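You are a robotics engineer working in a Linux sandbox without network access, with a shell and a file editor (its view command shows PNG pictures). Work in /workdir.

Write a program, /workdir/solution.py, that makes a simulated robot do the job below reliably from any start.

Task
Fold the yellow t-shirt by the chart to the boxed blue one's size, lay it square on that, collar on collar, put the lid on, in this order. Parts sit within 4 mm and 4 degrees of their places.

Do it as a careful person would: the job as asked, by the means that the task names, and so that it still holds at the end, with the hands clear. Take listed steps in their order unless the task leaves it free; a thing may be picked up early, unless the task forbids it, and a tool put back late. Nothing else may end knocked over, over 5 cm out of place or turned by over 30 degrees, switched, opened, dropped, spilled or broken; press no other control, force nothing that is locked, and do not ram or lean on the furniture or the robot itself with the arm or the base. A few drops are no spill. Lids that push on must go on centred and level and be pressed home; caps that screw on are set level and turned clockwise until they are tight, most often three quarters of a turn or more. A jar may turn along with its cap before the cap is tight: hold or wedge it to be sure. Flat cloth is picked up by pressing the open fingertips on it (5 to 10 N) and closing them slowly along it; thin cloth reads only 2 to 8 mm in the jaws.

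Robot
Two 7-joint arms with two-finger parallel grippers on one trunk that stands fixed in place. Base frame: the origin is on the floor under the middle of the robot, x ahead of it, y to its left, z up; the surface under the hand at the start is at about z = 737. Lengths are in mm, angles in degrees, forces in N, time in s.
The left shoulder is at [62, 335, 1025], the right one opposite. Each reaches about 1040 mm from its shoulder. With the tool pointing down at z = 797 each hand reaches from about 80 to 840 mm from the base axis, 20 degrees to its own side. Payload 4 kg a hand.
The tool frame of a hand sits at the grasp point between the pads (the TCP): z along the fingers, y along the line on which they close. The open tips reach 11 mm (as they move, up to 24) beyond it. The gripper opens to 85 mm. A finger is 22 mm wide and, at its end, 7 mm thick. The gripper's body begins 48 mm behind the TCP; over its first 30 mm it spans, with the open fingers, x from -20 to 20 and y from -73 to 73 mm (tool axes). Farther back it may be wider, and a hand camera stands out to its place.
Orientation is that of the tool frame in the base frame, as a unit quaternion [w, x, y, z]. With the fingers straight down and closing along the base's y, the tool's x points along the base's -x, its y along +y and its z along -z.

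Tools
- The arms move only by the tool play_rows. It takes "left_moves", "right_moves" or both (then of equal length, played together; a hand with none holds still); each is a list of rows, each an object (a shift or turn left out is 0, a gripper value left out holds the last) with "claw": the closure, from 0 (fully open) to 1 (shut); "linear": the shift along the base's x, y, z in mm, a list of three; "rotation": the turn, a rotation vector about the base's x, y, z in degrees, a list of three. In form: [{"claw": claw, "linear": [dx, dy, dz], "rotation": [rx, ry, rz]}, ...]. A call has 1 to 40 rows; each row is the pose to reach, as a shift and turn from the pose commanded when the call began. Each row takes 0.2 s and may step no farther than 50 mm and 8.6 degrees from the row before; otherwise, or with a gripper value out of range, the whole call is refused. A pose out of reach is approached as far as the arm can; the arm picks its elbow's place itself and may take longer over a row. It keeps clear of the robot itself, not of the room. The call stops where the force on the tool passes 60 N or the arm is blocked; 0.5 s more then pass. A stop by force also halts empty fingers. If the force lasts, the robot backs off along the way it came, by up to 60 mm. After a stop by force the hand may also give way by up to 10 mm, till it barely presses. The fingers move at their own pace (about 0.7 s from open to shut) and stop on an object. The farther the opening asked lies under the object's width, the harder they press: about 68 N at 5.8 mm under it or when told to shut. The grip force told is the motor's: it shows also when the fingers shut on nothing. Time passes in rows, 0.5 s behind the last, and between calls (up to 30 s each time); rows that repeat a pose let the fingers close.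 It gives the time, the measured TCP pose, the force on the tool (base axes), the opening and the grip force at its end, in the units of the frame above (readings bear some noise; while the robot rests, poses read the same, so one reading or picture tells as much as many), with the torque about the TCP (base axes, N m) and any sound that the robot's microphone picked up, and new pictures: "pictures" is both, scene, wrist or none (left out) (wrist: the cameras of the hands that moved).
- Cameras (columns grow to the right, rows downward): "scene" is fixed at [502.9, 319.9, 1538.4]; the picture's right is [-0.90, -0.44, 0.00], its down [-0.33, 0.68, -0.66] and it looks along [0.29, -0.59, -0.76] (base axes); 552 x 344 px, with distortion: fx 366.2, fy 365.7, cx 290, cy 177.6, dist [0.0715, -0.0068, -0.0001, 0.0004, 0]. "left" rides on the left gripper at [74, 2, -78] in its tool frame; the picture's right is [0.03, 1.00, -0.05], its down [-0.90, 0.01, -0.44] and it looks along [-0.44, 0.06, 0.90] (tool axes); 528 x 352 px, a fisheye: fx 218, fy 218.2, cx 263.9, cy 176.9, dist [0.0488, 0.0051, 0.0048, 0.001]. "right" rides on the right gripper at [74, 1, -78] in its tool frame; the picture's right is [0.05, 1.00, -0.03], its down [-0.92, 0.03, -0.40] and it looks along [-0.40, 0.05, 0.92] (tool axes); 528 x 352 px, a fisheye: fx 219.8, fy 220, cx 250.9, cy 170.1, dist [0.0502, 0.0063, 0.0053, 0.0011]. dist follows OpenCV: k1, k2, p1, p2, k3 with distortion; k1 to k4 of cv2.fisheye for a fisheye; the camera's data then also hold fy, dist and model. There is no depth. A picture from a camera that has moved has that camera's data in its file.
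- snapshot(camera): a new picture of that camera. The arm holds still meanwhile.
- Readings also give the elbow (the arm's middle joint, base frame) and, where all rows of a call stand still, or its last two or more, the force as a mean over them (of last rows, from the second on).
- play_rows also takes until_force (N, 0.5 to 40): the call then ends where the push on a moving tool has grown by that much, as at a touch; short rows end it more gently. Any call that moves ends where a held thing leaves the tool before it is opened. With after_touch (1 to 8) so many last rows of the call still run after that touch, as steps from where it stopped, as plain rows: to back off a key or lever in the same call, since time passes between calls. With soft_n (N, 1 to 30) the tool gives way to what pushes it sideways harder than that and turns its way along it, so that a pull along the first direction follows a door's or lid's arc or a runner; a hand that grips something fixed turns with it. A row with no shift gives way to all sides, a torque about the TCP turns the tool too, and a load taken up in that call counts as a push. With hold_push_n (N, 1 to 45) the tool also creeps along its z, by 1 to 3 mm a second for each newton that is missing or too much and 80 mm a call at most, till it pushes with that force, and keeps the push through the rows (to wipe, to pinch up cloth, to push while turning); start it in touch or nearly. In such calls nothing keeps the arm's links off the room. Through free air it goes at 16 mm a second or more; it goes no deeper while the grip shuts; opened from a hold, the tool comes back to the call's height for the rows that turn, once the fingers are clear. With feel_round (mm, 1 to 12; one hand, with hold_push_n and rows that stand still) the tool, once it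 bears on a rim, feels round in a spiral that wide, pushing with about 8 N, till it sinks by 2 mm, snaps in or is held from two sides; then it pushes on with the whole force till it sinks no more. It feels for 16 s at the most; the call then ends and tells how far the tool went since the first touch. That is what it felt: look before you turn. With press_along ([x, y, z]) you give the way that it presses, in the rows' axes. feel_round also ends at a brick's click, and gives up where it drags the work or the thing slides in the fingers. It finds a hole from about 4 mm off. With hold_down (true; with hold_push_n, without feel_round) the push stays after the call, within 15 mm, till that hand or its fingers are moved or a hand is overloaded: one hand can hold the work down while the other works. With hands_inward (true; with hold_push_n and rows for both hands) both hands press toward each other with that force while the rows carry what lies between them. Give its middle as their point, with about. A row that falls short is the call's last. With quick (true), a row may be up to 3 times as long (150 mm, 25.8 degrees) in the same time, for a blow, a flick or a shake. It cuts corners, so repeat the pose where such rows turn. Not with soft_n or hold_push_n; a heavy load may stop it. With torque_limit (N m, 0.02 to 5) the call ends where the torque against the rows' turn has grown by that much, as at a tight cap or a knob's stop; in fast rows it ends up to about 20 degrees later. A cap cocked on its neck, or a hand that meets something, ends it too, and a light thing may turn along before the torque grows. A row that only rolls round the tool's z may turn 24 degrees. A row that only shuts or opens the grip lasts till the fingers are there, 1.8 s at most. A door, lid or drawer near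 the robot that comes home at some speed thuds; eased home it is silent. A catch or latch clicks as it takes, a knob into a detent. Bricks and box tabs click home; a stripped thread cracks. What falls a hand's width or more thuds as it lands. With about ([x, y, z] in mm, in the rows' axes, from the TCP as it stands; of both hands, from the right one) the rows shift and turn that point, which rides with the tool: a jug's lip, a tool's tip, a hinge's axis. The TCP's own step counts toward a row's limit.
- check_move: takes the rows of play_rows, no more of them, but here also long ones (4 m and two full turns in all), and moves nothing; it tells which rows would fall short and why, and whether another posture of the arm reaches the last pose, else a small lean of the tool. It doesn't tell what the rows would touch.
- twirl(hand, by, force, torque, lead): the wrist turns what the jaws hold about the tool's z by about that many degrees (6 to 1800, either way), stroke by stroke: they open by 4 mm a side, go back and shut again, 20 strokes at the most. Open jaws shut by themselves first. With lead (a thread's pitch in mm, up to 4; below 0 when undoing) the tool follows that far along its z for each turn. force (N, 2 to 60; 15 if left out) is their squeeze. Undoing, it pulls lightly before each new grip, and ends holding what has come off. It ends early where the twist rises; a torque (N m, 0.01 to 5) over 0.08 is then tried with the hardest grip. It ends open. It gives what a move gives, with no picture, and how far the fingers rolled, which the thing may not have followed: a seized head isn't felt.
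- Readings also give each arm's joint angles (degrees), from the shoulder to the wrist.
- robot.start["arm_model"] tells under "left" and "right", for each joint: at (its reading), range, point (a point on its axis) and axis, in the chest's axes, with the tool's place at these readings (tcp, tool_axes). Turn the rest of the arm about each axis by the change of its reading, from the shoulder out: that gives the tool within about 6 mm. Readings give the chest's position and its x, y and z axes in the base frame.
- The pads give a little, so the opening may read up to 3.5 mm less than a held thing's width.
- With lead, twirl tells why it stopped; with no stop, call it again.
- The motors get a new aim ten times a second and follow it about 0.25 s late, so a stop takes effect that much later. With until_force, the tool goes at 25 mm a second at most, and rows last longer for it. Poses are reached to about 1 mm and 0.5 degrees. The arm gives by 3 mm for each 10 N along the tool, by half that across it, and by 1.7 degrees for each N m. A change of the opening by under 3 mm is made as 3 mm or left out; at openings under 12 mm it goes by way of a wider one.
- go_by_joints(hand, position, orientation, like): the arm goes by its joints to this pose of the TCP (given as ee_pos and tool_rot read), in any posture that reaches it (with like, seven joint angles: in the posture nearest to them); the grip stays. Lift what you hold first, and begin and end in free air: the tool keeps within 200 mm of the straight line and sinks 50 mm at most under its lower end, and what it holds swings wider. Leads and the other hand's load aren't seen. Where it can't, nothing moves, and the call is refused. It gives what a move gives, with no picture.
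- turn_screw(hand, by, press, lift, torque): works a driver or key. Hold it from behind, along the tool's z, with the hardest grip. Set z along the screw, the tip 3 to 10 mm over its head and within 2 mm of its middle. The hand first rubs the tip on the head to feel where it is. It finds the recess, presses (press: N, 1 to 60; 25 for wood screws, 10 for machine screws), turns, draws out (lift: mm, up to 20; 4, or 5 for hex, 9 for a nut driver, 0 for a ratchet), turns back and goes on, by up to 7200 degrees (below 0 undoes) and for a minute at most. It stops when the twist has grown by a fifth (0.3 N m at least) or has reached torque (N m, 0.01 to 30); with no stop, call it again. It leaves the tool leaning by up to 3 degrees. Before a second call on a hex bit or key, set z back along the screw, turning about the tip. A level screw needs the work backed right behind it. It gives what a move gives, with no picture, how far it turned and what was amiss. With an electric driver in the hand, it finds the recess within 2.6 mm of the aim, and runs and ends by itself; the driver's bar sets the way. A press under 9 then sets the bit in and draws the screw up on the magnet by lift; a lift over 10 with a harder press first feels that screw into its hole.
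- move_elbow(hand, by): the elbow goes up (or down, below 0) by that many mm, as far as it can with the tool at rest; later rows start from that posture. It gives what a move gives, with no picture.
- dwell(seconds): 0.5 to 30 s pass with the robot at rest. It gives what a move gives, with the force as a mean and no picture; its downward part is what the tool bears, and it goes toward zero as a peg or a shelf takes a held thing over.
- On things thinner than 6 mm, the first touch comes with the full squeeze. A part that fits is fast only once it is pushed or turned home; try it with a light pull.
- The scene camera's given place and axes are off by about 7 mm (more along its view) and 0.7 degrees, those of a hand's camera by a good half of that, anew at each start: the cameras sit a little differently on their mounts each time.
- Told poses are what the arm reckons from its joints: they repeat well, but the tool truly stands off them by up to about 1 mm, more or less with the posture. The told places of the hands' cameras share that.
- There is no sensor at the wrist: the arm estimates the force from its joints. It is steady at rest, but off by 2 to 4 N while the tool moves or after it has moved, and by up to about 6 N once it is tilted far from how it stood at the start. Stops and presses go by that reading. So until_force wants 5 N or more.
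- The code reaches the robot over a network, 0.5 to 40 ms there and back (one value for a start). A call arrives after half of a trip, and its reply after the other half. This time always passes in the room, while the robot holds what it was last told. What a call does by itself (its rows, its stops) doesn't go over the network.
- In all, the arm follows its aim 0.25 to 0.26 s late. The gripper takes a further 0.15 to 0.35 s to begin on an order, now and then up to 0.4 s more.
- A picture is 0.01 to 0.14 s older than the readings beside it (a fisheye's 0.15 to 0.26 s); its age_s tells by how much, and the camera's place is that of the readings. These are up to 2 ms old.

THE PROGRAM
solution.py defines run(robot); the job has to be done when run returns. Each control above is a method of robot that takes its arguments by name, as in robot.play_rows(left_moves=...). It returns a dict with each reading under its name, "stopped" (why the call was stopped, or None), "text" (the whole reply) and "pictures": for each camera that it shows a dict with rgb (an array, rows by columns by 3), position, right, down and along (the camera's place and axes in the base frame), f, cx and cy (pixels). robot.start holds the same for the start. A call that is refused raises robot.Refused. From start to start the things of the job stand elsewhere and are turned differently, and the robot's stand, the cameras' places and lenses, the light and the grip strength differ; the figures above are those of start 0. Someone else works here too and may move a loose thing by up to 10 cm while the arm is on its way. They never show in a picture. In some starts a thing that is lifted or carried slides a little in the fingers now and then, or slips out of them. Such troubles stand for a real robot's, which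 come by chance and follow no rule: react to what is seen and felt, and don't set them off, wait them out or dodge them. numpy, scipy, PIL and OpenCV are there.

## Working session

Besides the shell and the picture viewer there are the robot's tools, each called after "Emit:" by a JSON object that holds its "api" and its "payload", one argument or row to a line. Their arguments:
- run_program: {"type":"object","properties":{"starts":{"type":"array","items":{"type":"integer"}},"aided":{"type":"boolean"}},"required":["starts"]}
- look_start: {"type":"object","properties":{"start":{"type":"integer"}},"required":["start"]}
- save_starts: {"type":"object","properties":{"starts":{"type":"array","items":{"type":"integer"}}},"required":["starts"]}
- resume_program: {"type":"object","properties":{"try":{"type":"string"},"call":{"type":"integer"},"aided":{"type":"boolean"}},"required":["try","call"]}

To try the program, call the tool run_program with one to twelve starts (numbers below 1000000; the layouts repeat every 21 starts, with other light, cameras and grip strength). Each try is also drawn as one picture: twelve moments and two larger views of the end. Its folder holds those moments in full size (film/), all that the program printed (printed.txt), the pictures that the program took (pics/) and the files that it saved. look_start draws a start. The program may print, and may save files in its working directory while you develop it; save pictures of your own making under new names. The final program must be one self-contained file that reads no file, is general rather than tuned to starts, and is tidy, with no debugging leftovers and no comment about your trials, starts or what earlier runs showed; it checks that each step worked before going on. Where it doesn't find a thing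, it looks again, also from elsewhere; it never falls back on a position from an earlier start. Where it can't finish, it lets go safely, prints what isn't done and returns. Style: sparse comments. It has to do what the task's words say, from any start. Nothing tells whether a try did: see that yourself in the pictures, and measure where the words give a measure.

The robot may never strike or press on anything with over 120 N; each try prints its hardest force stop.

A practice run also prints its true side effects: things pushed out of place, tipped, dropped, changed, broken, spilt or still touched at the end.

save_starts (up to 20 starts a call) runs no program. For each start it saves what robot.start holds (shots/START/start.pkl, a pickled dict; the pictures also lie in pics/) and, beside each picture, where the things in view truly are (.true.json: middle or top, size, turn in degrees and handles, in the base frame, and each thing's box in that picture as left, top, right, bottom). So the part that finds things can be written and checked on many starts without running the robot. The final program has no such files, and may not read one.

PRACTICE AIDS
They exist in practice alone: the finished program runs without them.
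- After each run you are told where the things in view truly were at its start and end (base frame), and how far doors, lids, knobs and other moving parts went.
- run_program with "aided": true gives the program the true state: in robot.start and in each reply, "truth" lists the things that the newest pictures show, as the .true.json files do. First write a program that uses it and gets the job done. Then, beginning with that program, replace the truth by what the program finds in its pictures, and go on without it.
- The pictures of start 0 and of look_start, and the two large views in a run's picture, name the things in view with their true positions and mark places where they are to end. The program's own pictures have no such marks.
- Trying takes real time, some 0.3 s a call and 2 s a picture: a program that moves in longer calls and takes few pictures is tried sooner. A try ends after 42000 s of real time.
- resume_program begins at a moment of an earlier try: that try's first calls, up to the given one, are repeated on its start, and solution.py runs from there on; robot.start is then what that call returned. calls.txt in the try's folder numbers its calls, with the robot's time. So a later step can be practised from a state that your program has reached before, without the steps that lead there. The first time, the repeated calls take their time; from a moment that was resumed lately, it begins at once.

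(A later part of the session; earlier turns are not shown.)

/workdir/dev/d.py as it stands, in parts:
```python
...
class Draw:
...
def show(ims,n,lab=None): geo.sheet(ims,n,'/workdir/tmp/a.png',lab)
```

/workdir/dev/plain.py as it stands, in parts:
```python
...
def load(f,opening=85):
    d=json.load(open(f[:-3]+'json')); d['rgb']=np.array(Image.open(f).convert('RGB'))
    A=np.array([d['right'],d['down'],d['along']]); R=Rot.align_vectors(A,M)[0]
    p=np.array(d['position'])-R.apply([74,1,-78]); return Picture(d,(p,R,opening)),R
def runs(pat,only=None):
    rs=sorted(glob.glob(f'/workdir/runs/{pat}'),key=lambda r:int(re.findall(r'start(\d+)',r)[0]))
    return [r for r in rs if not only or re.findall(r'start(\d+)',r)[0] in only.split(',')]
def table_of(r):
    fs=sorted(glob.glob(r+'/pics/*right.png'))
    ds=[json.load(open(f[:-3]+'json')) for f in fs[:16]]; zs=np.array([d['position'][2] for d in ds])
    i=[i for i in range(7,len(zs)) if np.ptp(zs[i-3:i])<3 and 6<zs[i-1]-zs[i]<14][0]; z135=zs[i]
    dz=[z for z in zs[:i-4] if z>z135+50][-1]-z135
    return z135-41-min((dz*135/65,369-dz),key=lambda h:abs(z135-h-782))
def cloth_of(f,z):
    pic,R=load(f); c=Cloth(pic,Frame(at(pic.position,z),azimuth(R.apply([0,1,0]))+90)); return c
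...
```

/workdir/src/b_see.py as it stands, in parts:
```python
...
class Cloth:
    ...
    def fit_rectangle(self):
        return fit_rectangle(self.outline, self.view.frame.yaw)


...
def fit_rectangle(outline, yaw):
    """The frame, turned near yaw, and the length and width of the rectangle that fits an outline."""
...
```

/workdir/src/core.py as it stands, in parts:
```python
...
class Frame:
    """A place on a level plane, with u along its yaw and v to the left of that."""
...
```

View /workdir/tmp/b.png

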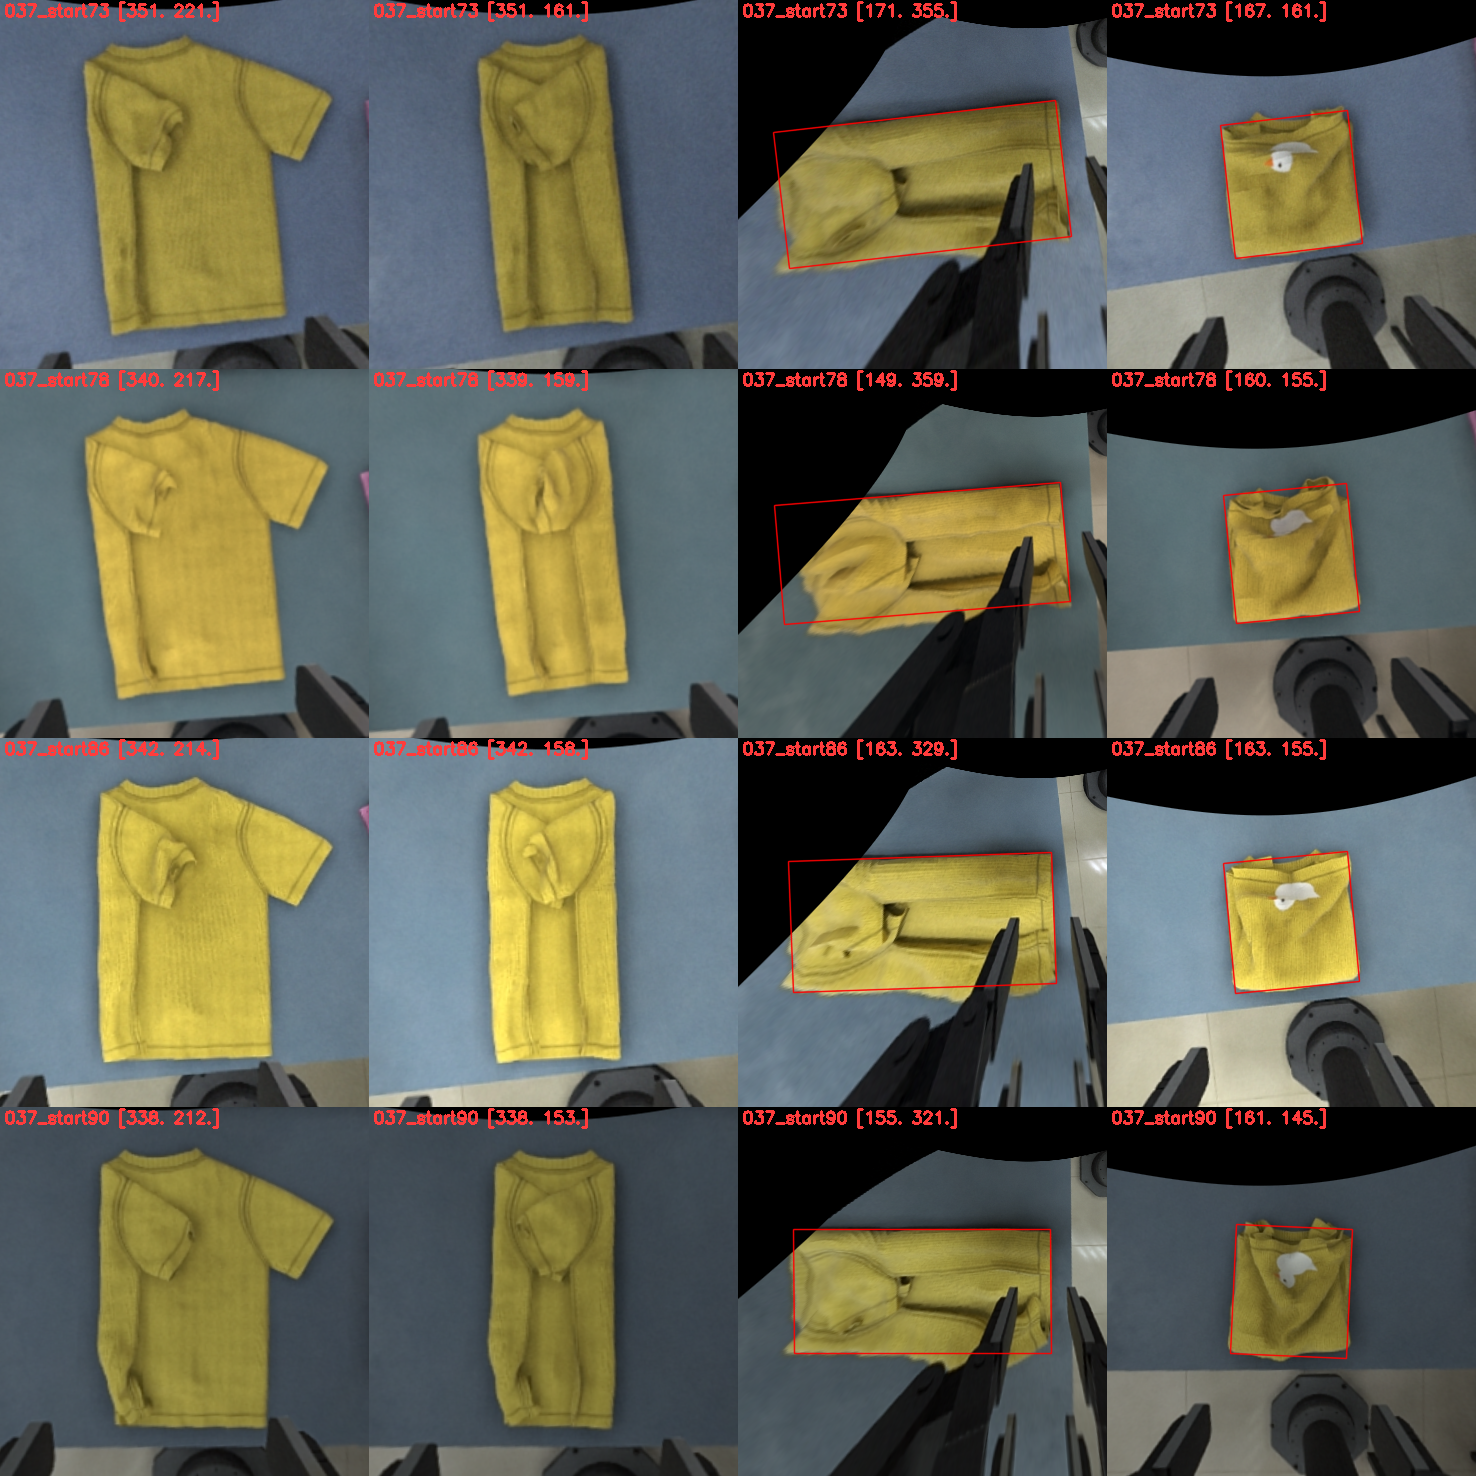

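View /workdir/tmp/a.png

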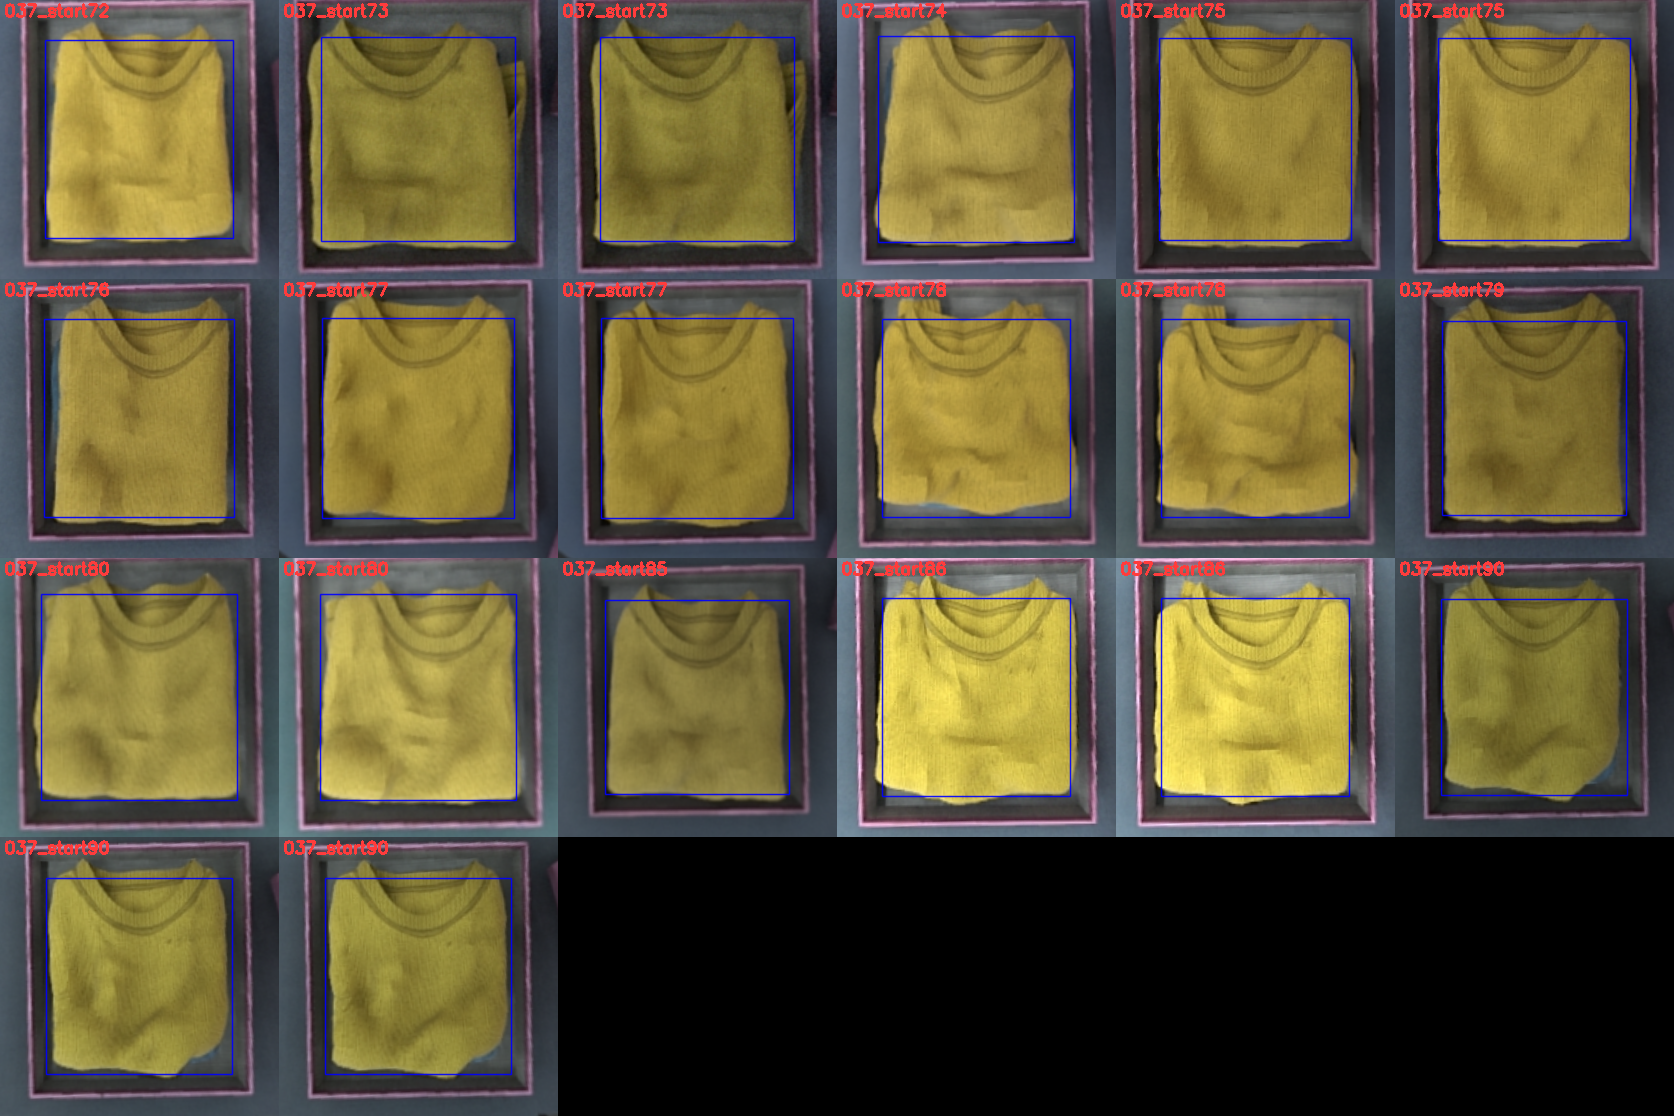

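Emit:
{"api": "run_program", "payload": {
  "starts": [81,82,83,84,87,88,89,91,92,1004,2031,3005]
}}

```text
start 81: the program ran to its end; ended at 246 s after 146 calls; force stops 0; side effects: none; picture: runs/038_start81/film.png
truly, at the start (base frame, mm): yellow baby t-shirt middle [727.0, -61.0, 749.0], its own corners (two of the hem, then the upper outer ends) [[676.0, -111.0, 770.0], [571.0, 93.0, 761.0], [851.0, 122.0, 748.0], [755.0, -284.0, 746.0]], the middle of its top edge [874.0, -98.0, 747.0], 92% lying open; white bow lid middle [570.0, -663.0, 796.0], turned -95.0 degrees; folded blue baby t-shirt middle [567.0, -365.0, 762.0]; baby gift box middle [569.0, -365.0, 765.0], turned -106.0 degrees
truly, at the end (base frame, mm): yellow baby t-shirt middle [556.0, -361.0, 781.0], its own corners (two of the hem, then the upper outer ends) [[646.0, -351.0, 780.0], [614.0, -426.0, 779.0], [581.0, -336.0, 779.0], [554.0, -409.0, 778.0]], the middle of its top edge [644.0, -385.0, 773.0], 28% lying open; white bow lid middle [570.0, -366.0, 800.0], turned -106.0 degrees; folded blue baby t-shirt middle [567.0, -366.0, 761.0]; baby gift box middle [569.0, -365.0, 765.0], turned -106.0 degrees

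start 82: the program ran to its end; ended at 220 s after 132 calls; force stops 0; side effects: none; picture: runs/038_start82/film.png
truly, at the start (base frame, mm): yellow baby t-shirt middle [638.0, -296.0, 738.0], its own corners (two of the hem, then the upper outer ends) [[412.0, -305.0, 738.0], [564.0, -83.0, 741.0], [829.0, -173.0, 739.0], [593.0, -519.0, 739.0]], the middle of its top edge [771.0, -387.0, 738.0], 100% lying open; white bow lid middle [210.0, -791.0, 787.0], turned -117.0 degrees
truly, at the end (base frame, mm): yellow baby t-shirt middle [385.0, -587.0, 774.0], its own corners (two of the hem, then the upper outer ends) [[479.0, -603.0, 772.0], [442.0, -666.0, 773.0], [417.0, -552.0, 778.0], [377.0, -628.0, 773.0]], the middle of its top edge [461.0, -638.0, 774.0], 27% lying open; white bow lid middle [397.0, -593.0, 791.0], turned -118.0 degrees; folded blue baby t-shirt middle [396.0, -593.0, 752.0]; baby gift box middle [398.0, -593.0, 756.0], turned -118.0 degrees

start 83: the program ran to its end; ended at 238 s after 139 calls; force stops 0; side effects: none; picture: runs/038_start83/film.png
truly, at the start (base frame, mm): yellow baby t-shirt middle [643.0, -275.0, 751.0], its own corners (two of the hem, then the upper outer ends) [[425.0, -286.0, 749.0], [572.0, -61.0, 752.0], [671.0, -210.0, 761.0], [612.0, -495.0, 750.0]], the middle of its top edge [784.0, -356.0, 749.0], 92% lying open; white bow lid middle [277.0, -769.0, 799.0], turned -159.0 degrees; folded blue baby t-shirt middle [456.0, -555.0, 764.0]; baby gift box middle [458.0, -555.0, 768.0], turned -121.0 degrees
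truly, at the end (base frame, mm): yellow baby t-shirt middle [449.0, -549.0, 787.0], its own corners (two of the hem, then the upper outer ends) [[548.0, -566.0, 784.0], [507.0, -628.0, 780.0], [471.0, -517.0, 787.0], [438.0, -584.0, 787.0]], the middle of its top edge [527.0, -596.0, 786.0], 27% lying open; white bow lid middle [458.0, -555.0, 803.0], turned -121.0 degrees; folded blue baby t-shirt middle [457.0, -555.0, 764.0]; baby gift box middle [459.0, -556.0, 768.0], turned -121.0 degrees

start 84: the program ran to its end; ended at 241 s after 143 calls; force stops 0; side effects: none; picture: runs/038_start84/film.png
truly, at the start (base frame, mm): yellow baby t-shirt middle [732.0, 55.0, 740.0], its own corners (two of the hem, then the upper outer ends) [[552.0, -65.0, 748.0], [552.0, 187.0, 741.0], [824.0, 262.0, 740.0], [809.0, -155.0, 738.0]], the middle of its top edge [891.0, 51.0, 739.0], 100% lying open; white bow lid middle [622.0, -568.0, 789.0], turned -85.0 degrees
truly, at the end (base frame, mm): yellow baby t-shirt middle [640.0, -268.0, 774.0], its own corners (two of the hem, then the upper outer ends) [[732.0, -237.0, 772.0], [729.0, -324.0, 772.0], [647.0, -243.0, 768.0], [641.0, -303.0, 768.0]], the middle of its top edge [723.0, -273.0, 767.0], 26% lying open; white bow lid middle [647.0, -270.0, 793.0], turned -93.0 degrees; baby gift box middle [648.0, -270.0, 757.0], turned -93.0 degrees

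start 87: the program ran to its end; ended at 216 s after 129 calls; force stops 0; side effects: none; picture: runs/038_start87/film.png
truly, at the start (base frame, mm): yellow baby t-shirt middle [650.0, -269.0, 737.0], its own corners (two of the hem, then the upper outer ends) [[424.0, -288.0, 737.0], [566.0, -59.0, 740.0], [835.0, -138.0, 738.0], [614.0, -494.0, 738.0]], the middle of its top edge [786.0, -355.0, 737.0], 100% lying open; white bow lid middle [341.0, -791.0, 785.0], turned -108.0 degrees; folded blue baby t-shirt middle [415.0, -563.0, 751.0]; baby gift box middle [417.0, -563.0, 755.0], turned -113.0 degrees
truly, at the end (base frame, mm): yellow baby t-shirt middle [408.0, -557.0, 774.0], its own corners (two of the hem, then the upper outer ends) [[516.0, -548.0, 770.0], [475.0, -631.0, 767.0], [430.0, -522.0, 776.0], [399.0, -594.0, 774.0]], the middle of its top edge [485.0, -597.0, 769.0], 26% lying open; white bow lid middle [417.0, -563.0, 789.0], turned -113.0 degrees; folded blue baby t-shirt middle [415.0, -563.0, 751.0]; baby gift box middle [417.0, -563.0, 755.0], turned -113.0 degrees

start 88: the program ran to its end; ended at 236 s after 145 calls; force stops 0; side effects: none; picture: runs/038_start88/film.png
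truly, at the start (base frame, mm): yellow baby t-shirt middle [687.0, 188.0, 749.0], its own corners (two of the hem, then the upper outer ends) [[554.0, 56.0, 748.0], [493.0, 303.0, 750.0], [754.0, 404.0, 749.0], [790.0, -12.0, 749.0]], the middle of its top edge [846.0, 202.0, 748.0], 100% lying open; white bow lid middle [708.0, -449.0, 798.0], turned -107.0 degrees
truly, at the end (base frame, mm): yellow baby t-shirt middle [739.0, -180.0, 787.0], its own corners (two of the hem, then the upper outer ends) [[829.0, -141.0, 784.0], [814.0, -207.0, 785.0], [761.0, -142.0, 793.0], [749.0, -218.0, 782.0]], the middle of its top edge [832.0, -192.0, 786.0], 28% lying open; white bow lid middle [751.0, -182.0, 802.0], turned -94.0 degrees; folded blue baby t-shirt middle [748.0, -183.0, 763.0]

start 89: the program ran to its end; ended at 240 s after 140 calls; force stops 0; side effects: none; picture: runs/038_start89/film.png
truly, at the start (base frame, mm): yellow baby t-shirt middle [719.0, 60.0, 735.0], its own corners (two of the hem, then the upper outer ends) [[693.0, 41.0, 746.0], [541.0, 200.0, 739.0], [817.0, 257.0, 733.0], [781.0, -159.0, 733.0]], the middle of its top edge [871.0, 43.0, 733.0], 93% lying open; white bow lid middle [650.0, -555.0, 780.0], turned -108.0 degrees; folded blue baby t-shirt middle [677.0, -297.0, 747.0]; baby gift box middle [679.0, -297.0, 750.0], turned -106.0 degrees
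truly, at the end (base frame, mm): yellow baby t-shirt middle [668.0, -293.0, 770.0], its own corners (two of the hem, then the upper outer ends) [[764.0, -288.0, 769.0], [737.0, -349.0, 768.0], [688.0, -257.0, 772.0], [668.0, -344.0, 769.0]], the middle of its top edge [758.0, -313.0, 767.0], 27% lying open; white bow lid middle [679.0, -297.0, 784.0], turned -106.0 degrees; folded blue baby t-shirt middle [678.0, -297.0, 747.0]; baby gift box middle [680.0, -297.0, 750.0], turned -106.0 degrees

start 91: the program ran to its end; ended at 275 s after 170 calls; force stops 0; side effects: none; picture: runs/038_start91/film.png
truly, at the start (base frame, mm): yellow baby t-shirt middle [641.0, -327.0, 747.0], its own corners (two of the hem, then the upper outer ends) [[558.0, -255.0, 753.0], [571.0, -113.0, 748.0], [832.0, -215.0, 746.0], [577.0, -544.0, 746.0]], the middle of its top edge [765.0, -426.0, 745.0], 96% lying open; white bow lid middle [264.0, -776.0, 797.0], turned -130.0 degrees; folded blue baby t-shirt middle [395.0, -582.0, 760.0]; baby gift box middle [397.0, -583.0, 764.0], turned -127.0 degrees
truly, at the end (base frame, mm): yellow baby t-shirt middle [387.0, -574.0, 782.0], its own corners (two of the hem, then the upper outer ends) [[467.0, -609.0, 781.0], [426.0, -679.0, 780.0], [412.0, -551.0, 785.0], [372.0, -603.0, 775.0]], the middle of its top edge [453.0, -633.0, 787.0], 27% lying open; white bow lid middle [397.0, -582.0, 801.0], turned -127.0 degrees; folded blue baby t-shirt middle [395.0, -582.0, 760.0]; baby gift box middle [397.0, -583.0, 764.0], turned -127.0 degrees

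start 92: the program ran to its end; ended at 219 s after 133 calls; force stops 0; side effects: none; picture: runs/038_start92/film.png
truly, at the start (base frame, mm): yellow baby t-shirt middle [706.0, 47.0, 733.0], its own corners (two of the hem, then the upper outer ends) [[510.0, -66.0, 733.0], [540.0, 201.0, 735.0], [817.0, 245.0, 734.0], [769.0, -171.0, 734.0]], the middle of its top edge [865.0, 29.0, 732.0], 100% lying open; white bow lid middle [624.0, -597.0, 783.0], turned -52.0 degrees; folded blue baby t-shirt middle [663.0, -306.0, 747.0]; baby gift box middle [665.0, -305.0, 751.0], turned -98.0 degrees
truly, at the end (base frame, mm): yellow baby t-shirt middle [652.0, -304.0, 770.0], its own corners (two of the hem, then the upper outer ends) [[748.0, -280.0, 771.0], [721.0, -346.0, 768.0], [680.0, -264.0, 775.0], [657.0, -356.0, 768.0]], the middle of its top edge [746.0, -312.0, 765.0], 27% lying open; white bow lid middle [665.0, -305.0, 787.0], turned -98.0 degrees; folded blue baby t-shirt middle [663.0, -306.0, 747.0]; baby gift box middle [666.0, -305.0, 751.0], turned -98.0 degrees

start 1004: the program ran to its end; ended at 237 s after 142 calls; force stops 0; side effects: none; picture: runs/038_start1004/film.png
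truly, at the start (base frame, mm): yellow baby t-shirt middle [732.0, -78.0, 751.0], its own corners (two of the hem, then the upper outer ends) [[522.0, -161.0, 750.0], [592.0, 99.0, 752.0], [873.0, 99.0, 751.0], [771.0, -263.0, 759.0]], the middle of its top edge [885.0, -122.0, 750.0], 100% lying open; white bow lid middle [630.0, -701.0, 800.0], turned -98.0 degrees; folded blue baby t-shirt middle [589.0, -412.0, 764.0]; baby gift box middle [591.0, -411.0, 768.0], turned -114.0 degrees
truly, at the end (base frame, mm): yellow baby t-shirt middle [581.0, -405.0, 789.0], its own corners (two of the hem, then the upper outer ends) [[662.0, -427.0, 797.0], [644.0, -463.0, 779.0], [611.0, -371.0, 788.0], [560.0, -433.0, 783.0]], the middle of its top edge [663.0, -443.0, 784.0], 25% lying open; white bow lid middle [590.0, -412.0, 804.0], turned -115.0 degrees; folded blue baby t-shirt middle [589.0, -412.0, 764.0]; baby gift box middle [591.0, -411.0, 768.0], turned -114.0 degrees

start 2031: the program ran to its end; ended at 243 s after 146 calls; force stops 0; side effects: none; picture: runs/038_start2031/film.png
truly, at the start (base frame, mm): yellow baby t-shirt middle [705.0, 144.0, 735.0], its own corners (two of the hem, then the upper outer ends) [[534.0, -3.0, 733.0], [518.0, 266.0, 736.0], [787.0, 347.0, 734.0], [822.0, -30.0, 734.0]], the middle of its top edge [854.0, 142.0, 736.0], 98% lying open; white bow lid middle [735.0, -464.0, 784.0], turned -76.0 degrees; folded blue baby t-shirt middle [693.0, -225.0, 748.0]; baby gift box middle [694.0, -223.0, 752.0], turned -76.0 degrees
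truly, at the end (base frame, mm): yellow baby t-shirt middle [685.0, -227.0, 768.0], its own corners (two of the hem, then the upper outer ends) [[774.0, -164.0, 775.0], [783.0, -260.0, 770.0], [689.0, -200.0, 774.0], [699.0, -263.0, 759.0]], the middle of its top edge [761.0, -196.0, 788.0], 28% lying open; white bow lid middle [695.0, -223.0, 788.0], turned -76.0 degrees; baby gift box middle [694.0, -223.0, 752.0], turned -76.0 degrees

start 3005: the program ran to its end; ended at 256 s after 149 calls; force stops 0; side effects: none; picture: runs/038_start3005/film.png
truly, at the start (base frame, mm): yellow baby t-shirt middle [742.0, 72.0, 738.0], its own corners (two of the hem, then the upper outer ends) [[558.0, -49.0, 736.0], [572.0, 220.0, 738.0], [856.0, 256.0, 737.0], [829.0, -127.0, 736.0]], the middle of its top edge [877.0, 37.0, 736.0], 96% lying open; white bow lid middle [703.0, -567.0, 787.0], turned -81.0 degrees; folded blue baby t-shirt middle [752.0, -285.0, 751.0]; baby gift box middle [753.0, -283.0, 755.0], turned -72.0 degrees
truly, at the end (base frame, mm): yellow baby t-shirt middle [746.0, -286.0, 774.0], its own corners (two of the hem, then the upper outer ends) [[819.0, -206.0, 770.0], [838.0, -297.0, 766.0], [758.0, -259.0, 774.0], [763.0, -313.0, 767.0]], the middle of its top edge [824.0, -251.0, 785.0], 27% lying open; white bow lid middle [755.0, -283.0, 791.0], turned -72.0 degrees; folded blue baby t-shirt middle [752.0, -285.0, 750.0]; baby gift box middle [753.0, -283.0, 755.0], turned -72.0 degrees
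```

```bash
cd /workdir/dev && python3 judge.py '038_*'; cat ../runs/03[78]_*/printed.txt
```

```text
038_start81 off [-1.1 -0.7] bb [5. 3.] -1.9 size [7.2 1.2] ext [22.7  6.9] past blue 16.4 own 12.2 [13  3  6  4] 
038_start82 off [-2.9  0.3] bb [-0.  1.] -1.3 size [13.6 -2.7] ext [23.3  0. ] past blue 11.6 own 7.0 [9 2 2 3] 
038_start83 off [ 0.7 -0.4] bb [ 2. -1.] 0.0 size [8.2 3. ] ext [20.8 10.7] past blue 12.4 own 7.6 [9 7 4 6] 
038_start84 off [3.8 0.2] bb [ 8. -0.] -0.6 size [-1.  -0.7] ext [12.   8.2] past blue 14.0 own 11.1 [13  4  7  8] 
038_start87 off [ 1.3 -0.4] bb [3. 1.] -1.4 size [ 0.7 -2.6] ext [10.9  2.5] past blue 8.5 own 8.0 [10  5  4  3] 
038_start88 off [-0.7  0.4] bb [2. 0.] -0.1 size [15.8  1.4] ext [23.5  3.7] past blue 13.7 own 6.4 [9 4 1 1] 
038_start89 off [-0.2  3. ] bb [4. 3.] 1.8 size [12.2 -1.3] ext [23.   0.7] past blue 15.5 own 8.4 [11  2  2  2] 
038_start91 off [-0.   0.8] bb [4. 3.] -0.3 size [6.1 7.3] ext [16.2 14.1] past blue 12.1 own 8.9 [9 3 6 3] 
038_start92 off [-0.8  0.7] bb [ 4. -0.] -0.6 size [15.8  0.8] ext [27.7  3.2] past blue 17.8 own 10.3 [11  1  2  3] 
038_start1004 off [1.5 2.3] bb [5. 1.] 0.3 size [  7.1 -11.2] ext [17.8 -2. ] past blue 13.9 own 9.0 [12  2  5  6] 
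038_start2031 off [-0.4  2.3] bb [5. 1.] 1.5 size [1.9 6. ] ext [18.9 10.6] past blue 14.4 own 14.9 [16  4  3  4] 
038_start3005 off [2.2 0.7] bb [4. 2.] 1.2 size [9.2 7.7] ext [23.3 10.6] past blue 15.7 own 8.2 [9 7 2 2] 
```

View /workdir/tmp/a.png

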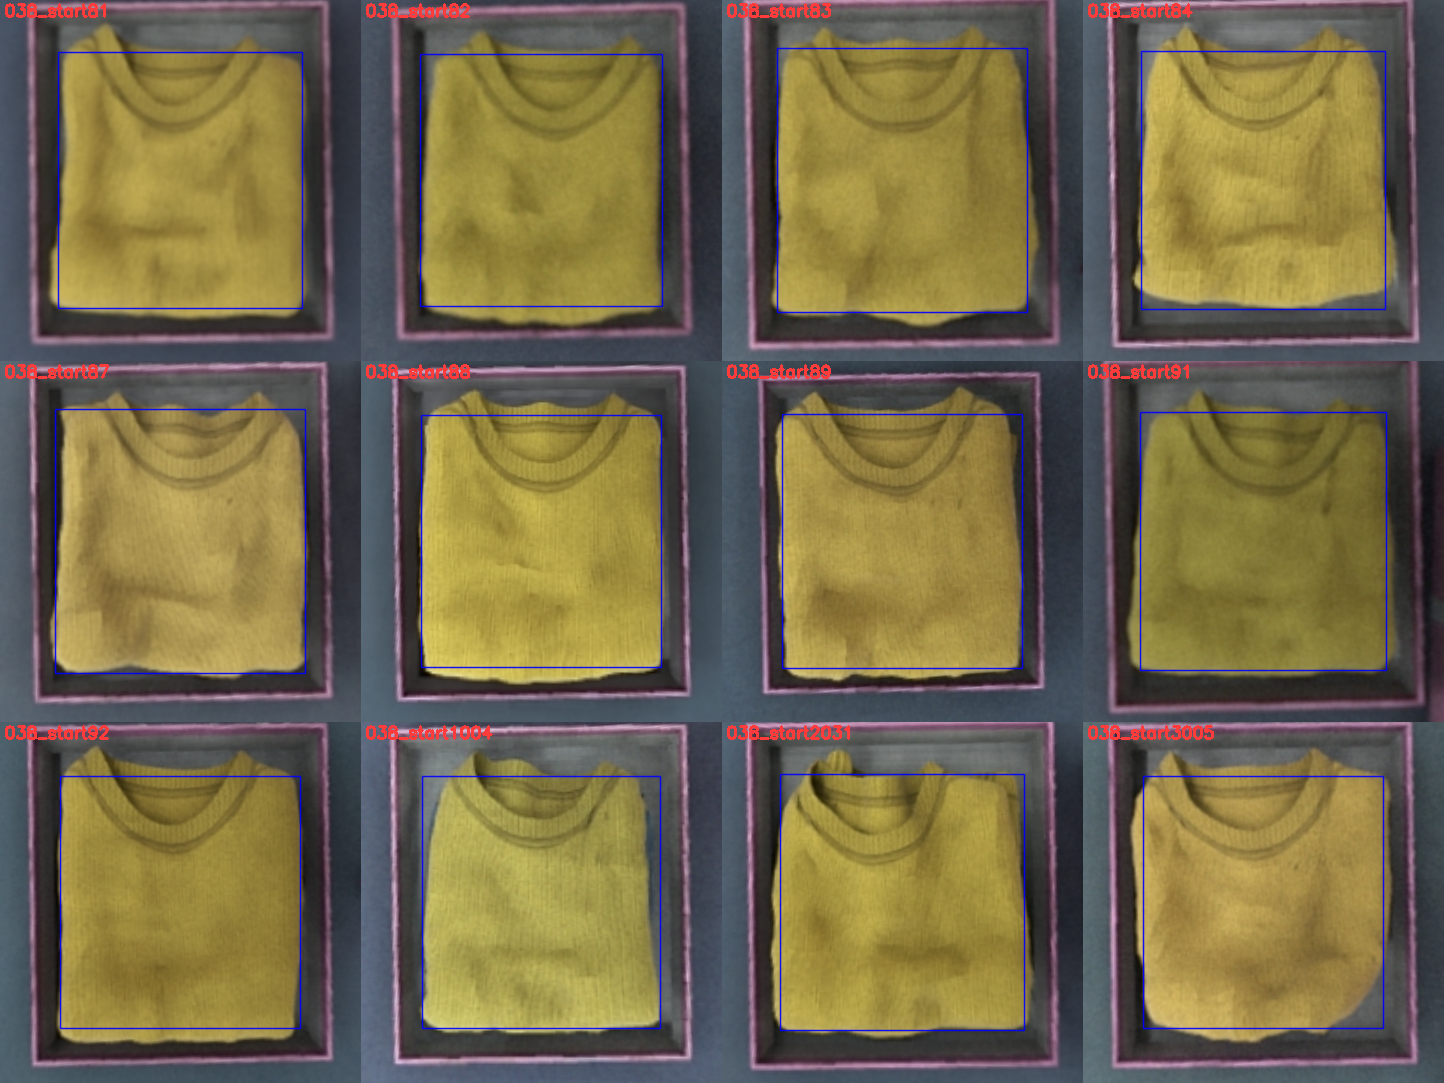

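```bash
cd /workdir/dev && cat d.py | head -60; ls ../runs/038_start2031/pics/*.png | xargs -n1 basename | tr '\n' ' '; cat > seq.py <<'E'
from plain import *
# seq.py RUNS only : every look at the cloth from above, after the survey
ims=[];labs=[]
for r in runs(*sys.argv[1:3]):
    tz=table_of(r); fs=sorted(glob.glob(r+'/pics/*right.png'))[1:]
    for f in fs:
        d=json.load(open(f[:-3]+'json'))
        if d['position'][2]<tz+200: continue
        c=cloth_of(f,tz+4)
        if c.area<15000 or np.linalg.norm(c.points.mean(0)[:2]-d['position'][:2])>110: continue
        k,s=c.fit_rectangle(); D=Draw(c.picture,Frame(k.origin,c.view.frame.yaw),230,1.25)
        ims.append(D.im); labs.append(f"{os.path.basename(r)} {os.path.basename(f)[:3]} {s.round()}")
show(ims,4,labs)
E
python3 seq.py '038_*' 2031
```

```text
import sys,glob,pickle,json,re,os
sys.path[:0]=['/workdir/dev','/workdir/src']
import geo
from core import *
def rundir(name): return sorted(glob.glob(f'/workdir/runs/{name}'))[-1]
def pk(run,k):
    fs=sorted(glob.glob(rundir(run)+'/p*.pkl'))
    f=fs[k] if isinstance(k,int) else [f for f in fs if k in os.path.basename(f)][-1]
    d,g,T=pickle.load(open(f,'rb')); return Picture(d,g),T
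class Draw:
    def __init__(s,pic,frame,radius,res,gain=1.0):
        s.v=TopView(pic,frame,radius,res); s.im=np.ascontiguousarray((s.v.rgb[::-1,::-1]*gain).clip(0,255).astype(np.uint8)); s.n=(len(s.im)-1)/2
    def px(s,P):
        l=s.v.frame.local(np.asarray(P,float))/s.v.res
        return np.round(s.n-l[...,::-1]).astype(np.int32)
    def poly(s,P,c=(255,0,0),closed=True): cv2.polylines(s.im,[s.px(P)],closed,c,1,cv2.LINE_AA)
    def dot(s,P,c=(255,0,0),r=4):
        for p in np.atleast_2d(s.px(P)): cv2.circle(s.im,tuple(map(int,p)),r,c,1 if r>1 else -1,cv2.LINE_AA)
    def arrow(s,a,b,c=(0,0,255)): cv2.arrowedLine(s.im,tuple(map(int,s.px(a))),tuple(map(int,s.px(b))),c,1,cv2.LINE_AA,tipLength=0.08)
def show(ims,n,lab=None): geo.sheet(ims,n,'/workdir/tmp/a.png',lab)
000_left.png 000_right.png 000_scene.png 005_right.png 013_right.png 016_right.png 020_right.png 023_right.png 027_right.png 030_right.png 034_right.png 038_right.png 043_left.png 044_right.png 052_right.png 057_left.png 058_right.png 068_right.png 072_right.png 077_left.png 078_right.png 088_right.png 092_right.png 097_left.png 098_right.png 104_left.png 105_right.png 113_right.png 116_right.png 125_right.png 135_right.png 142_right.png 149_right.png 153_right.png 156_right.png 162_right.png 167_right.png 175_right.png 
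```

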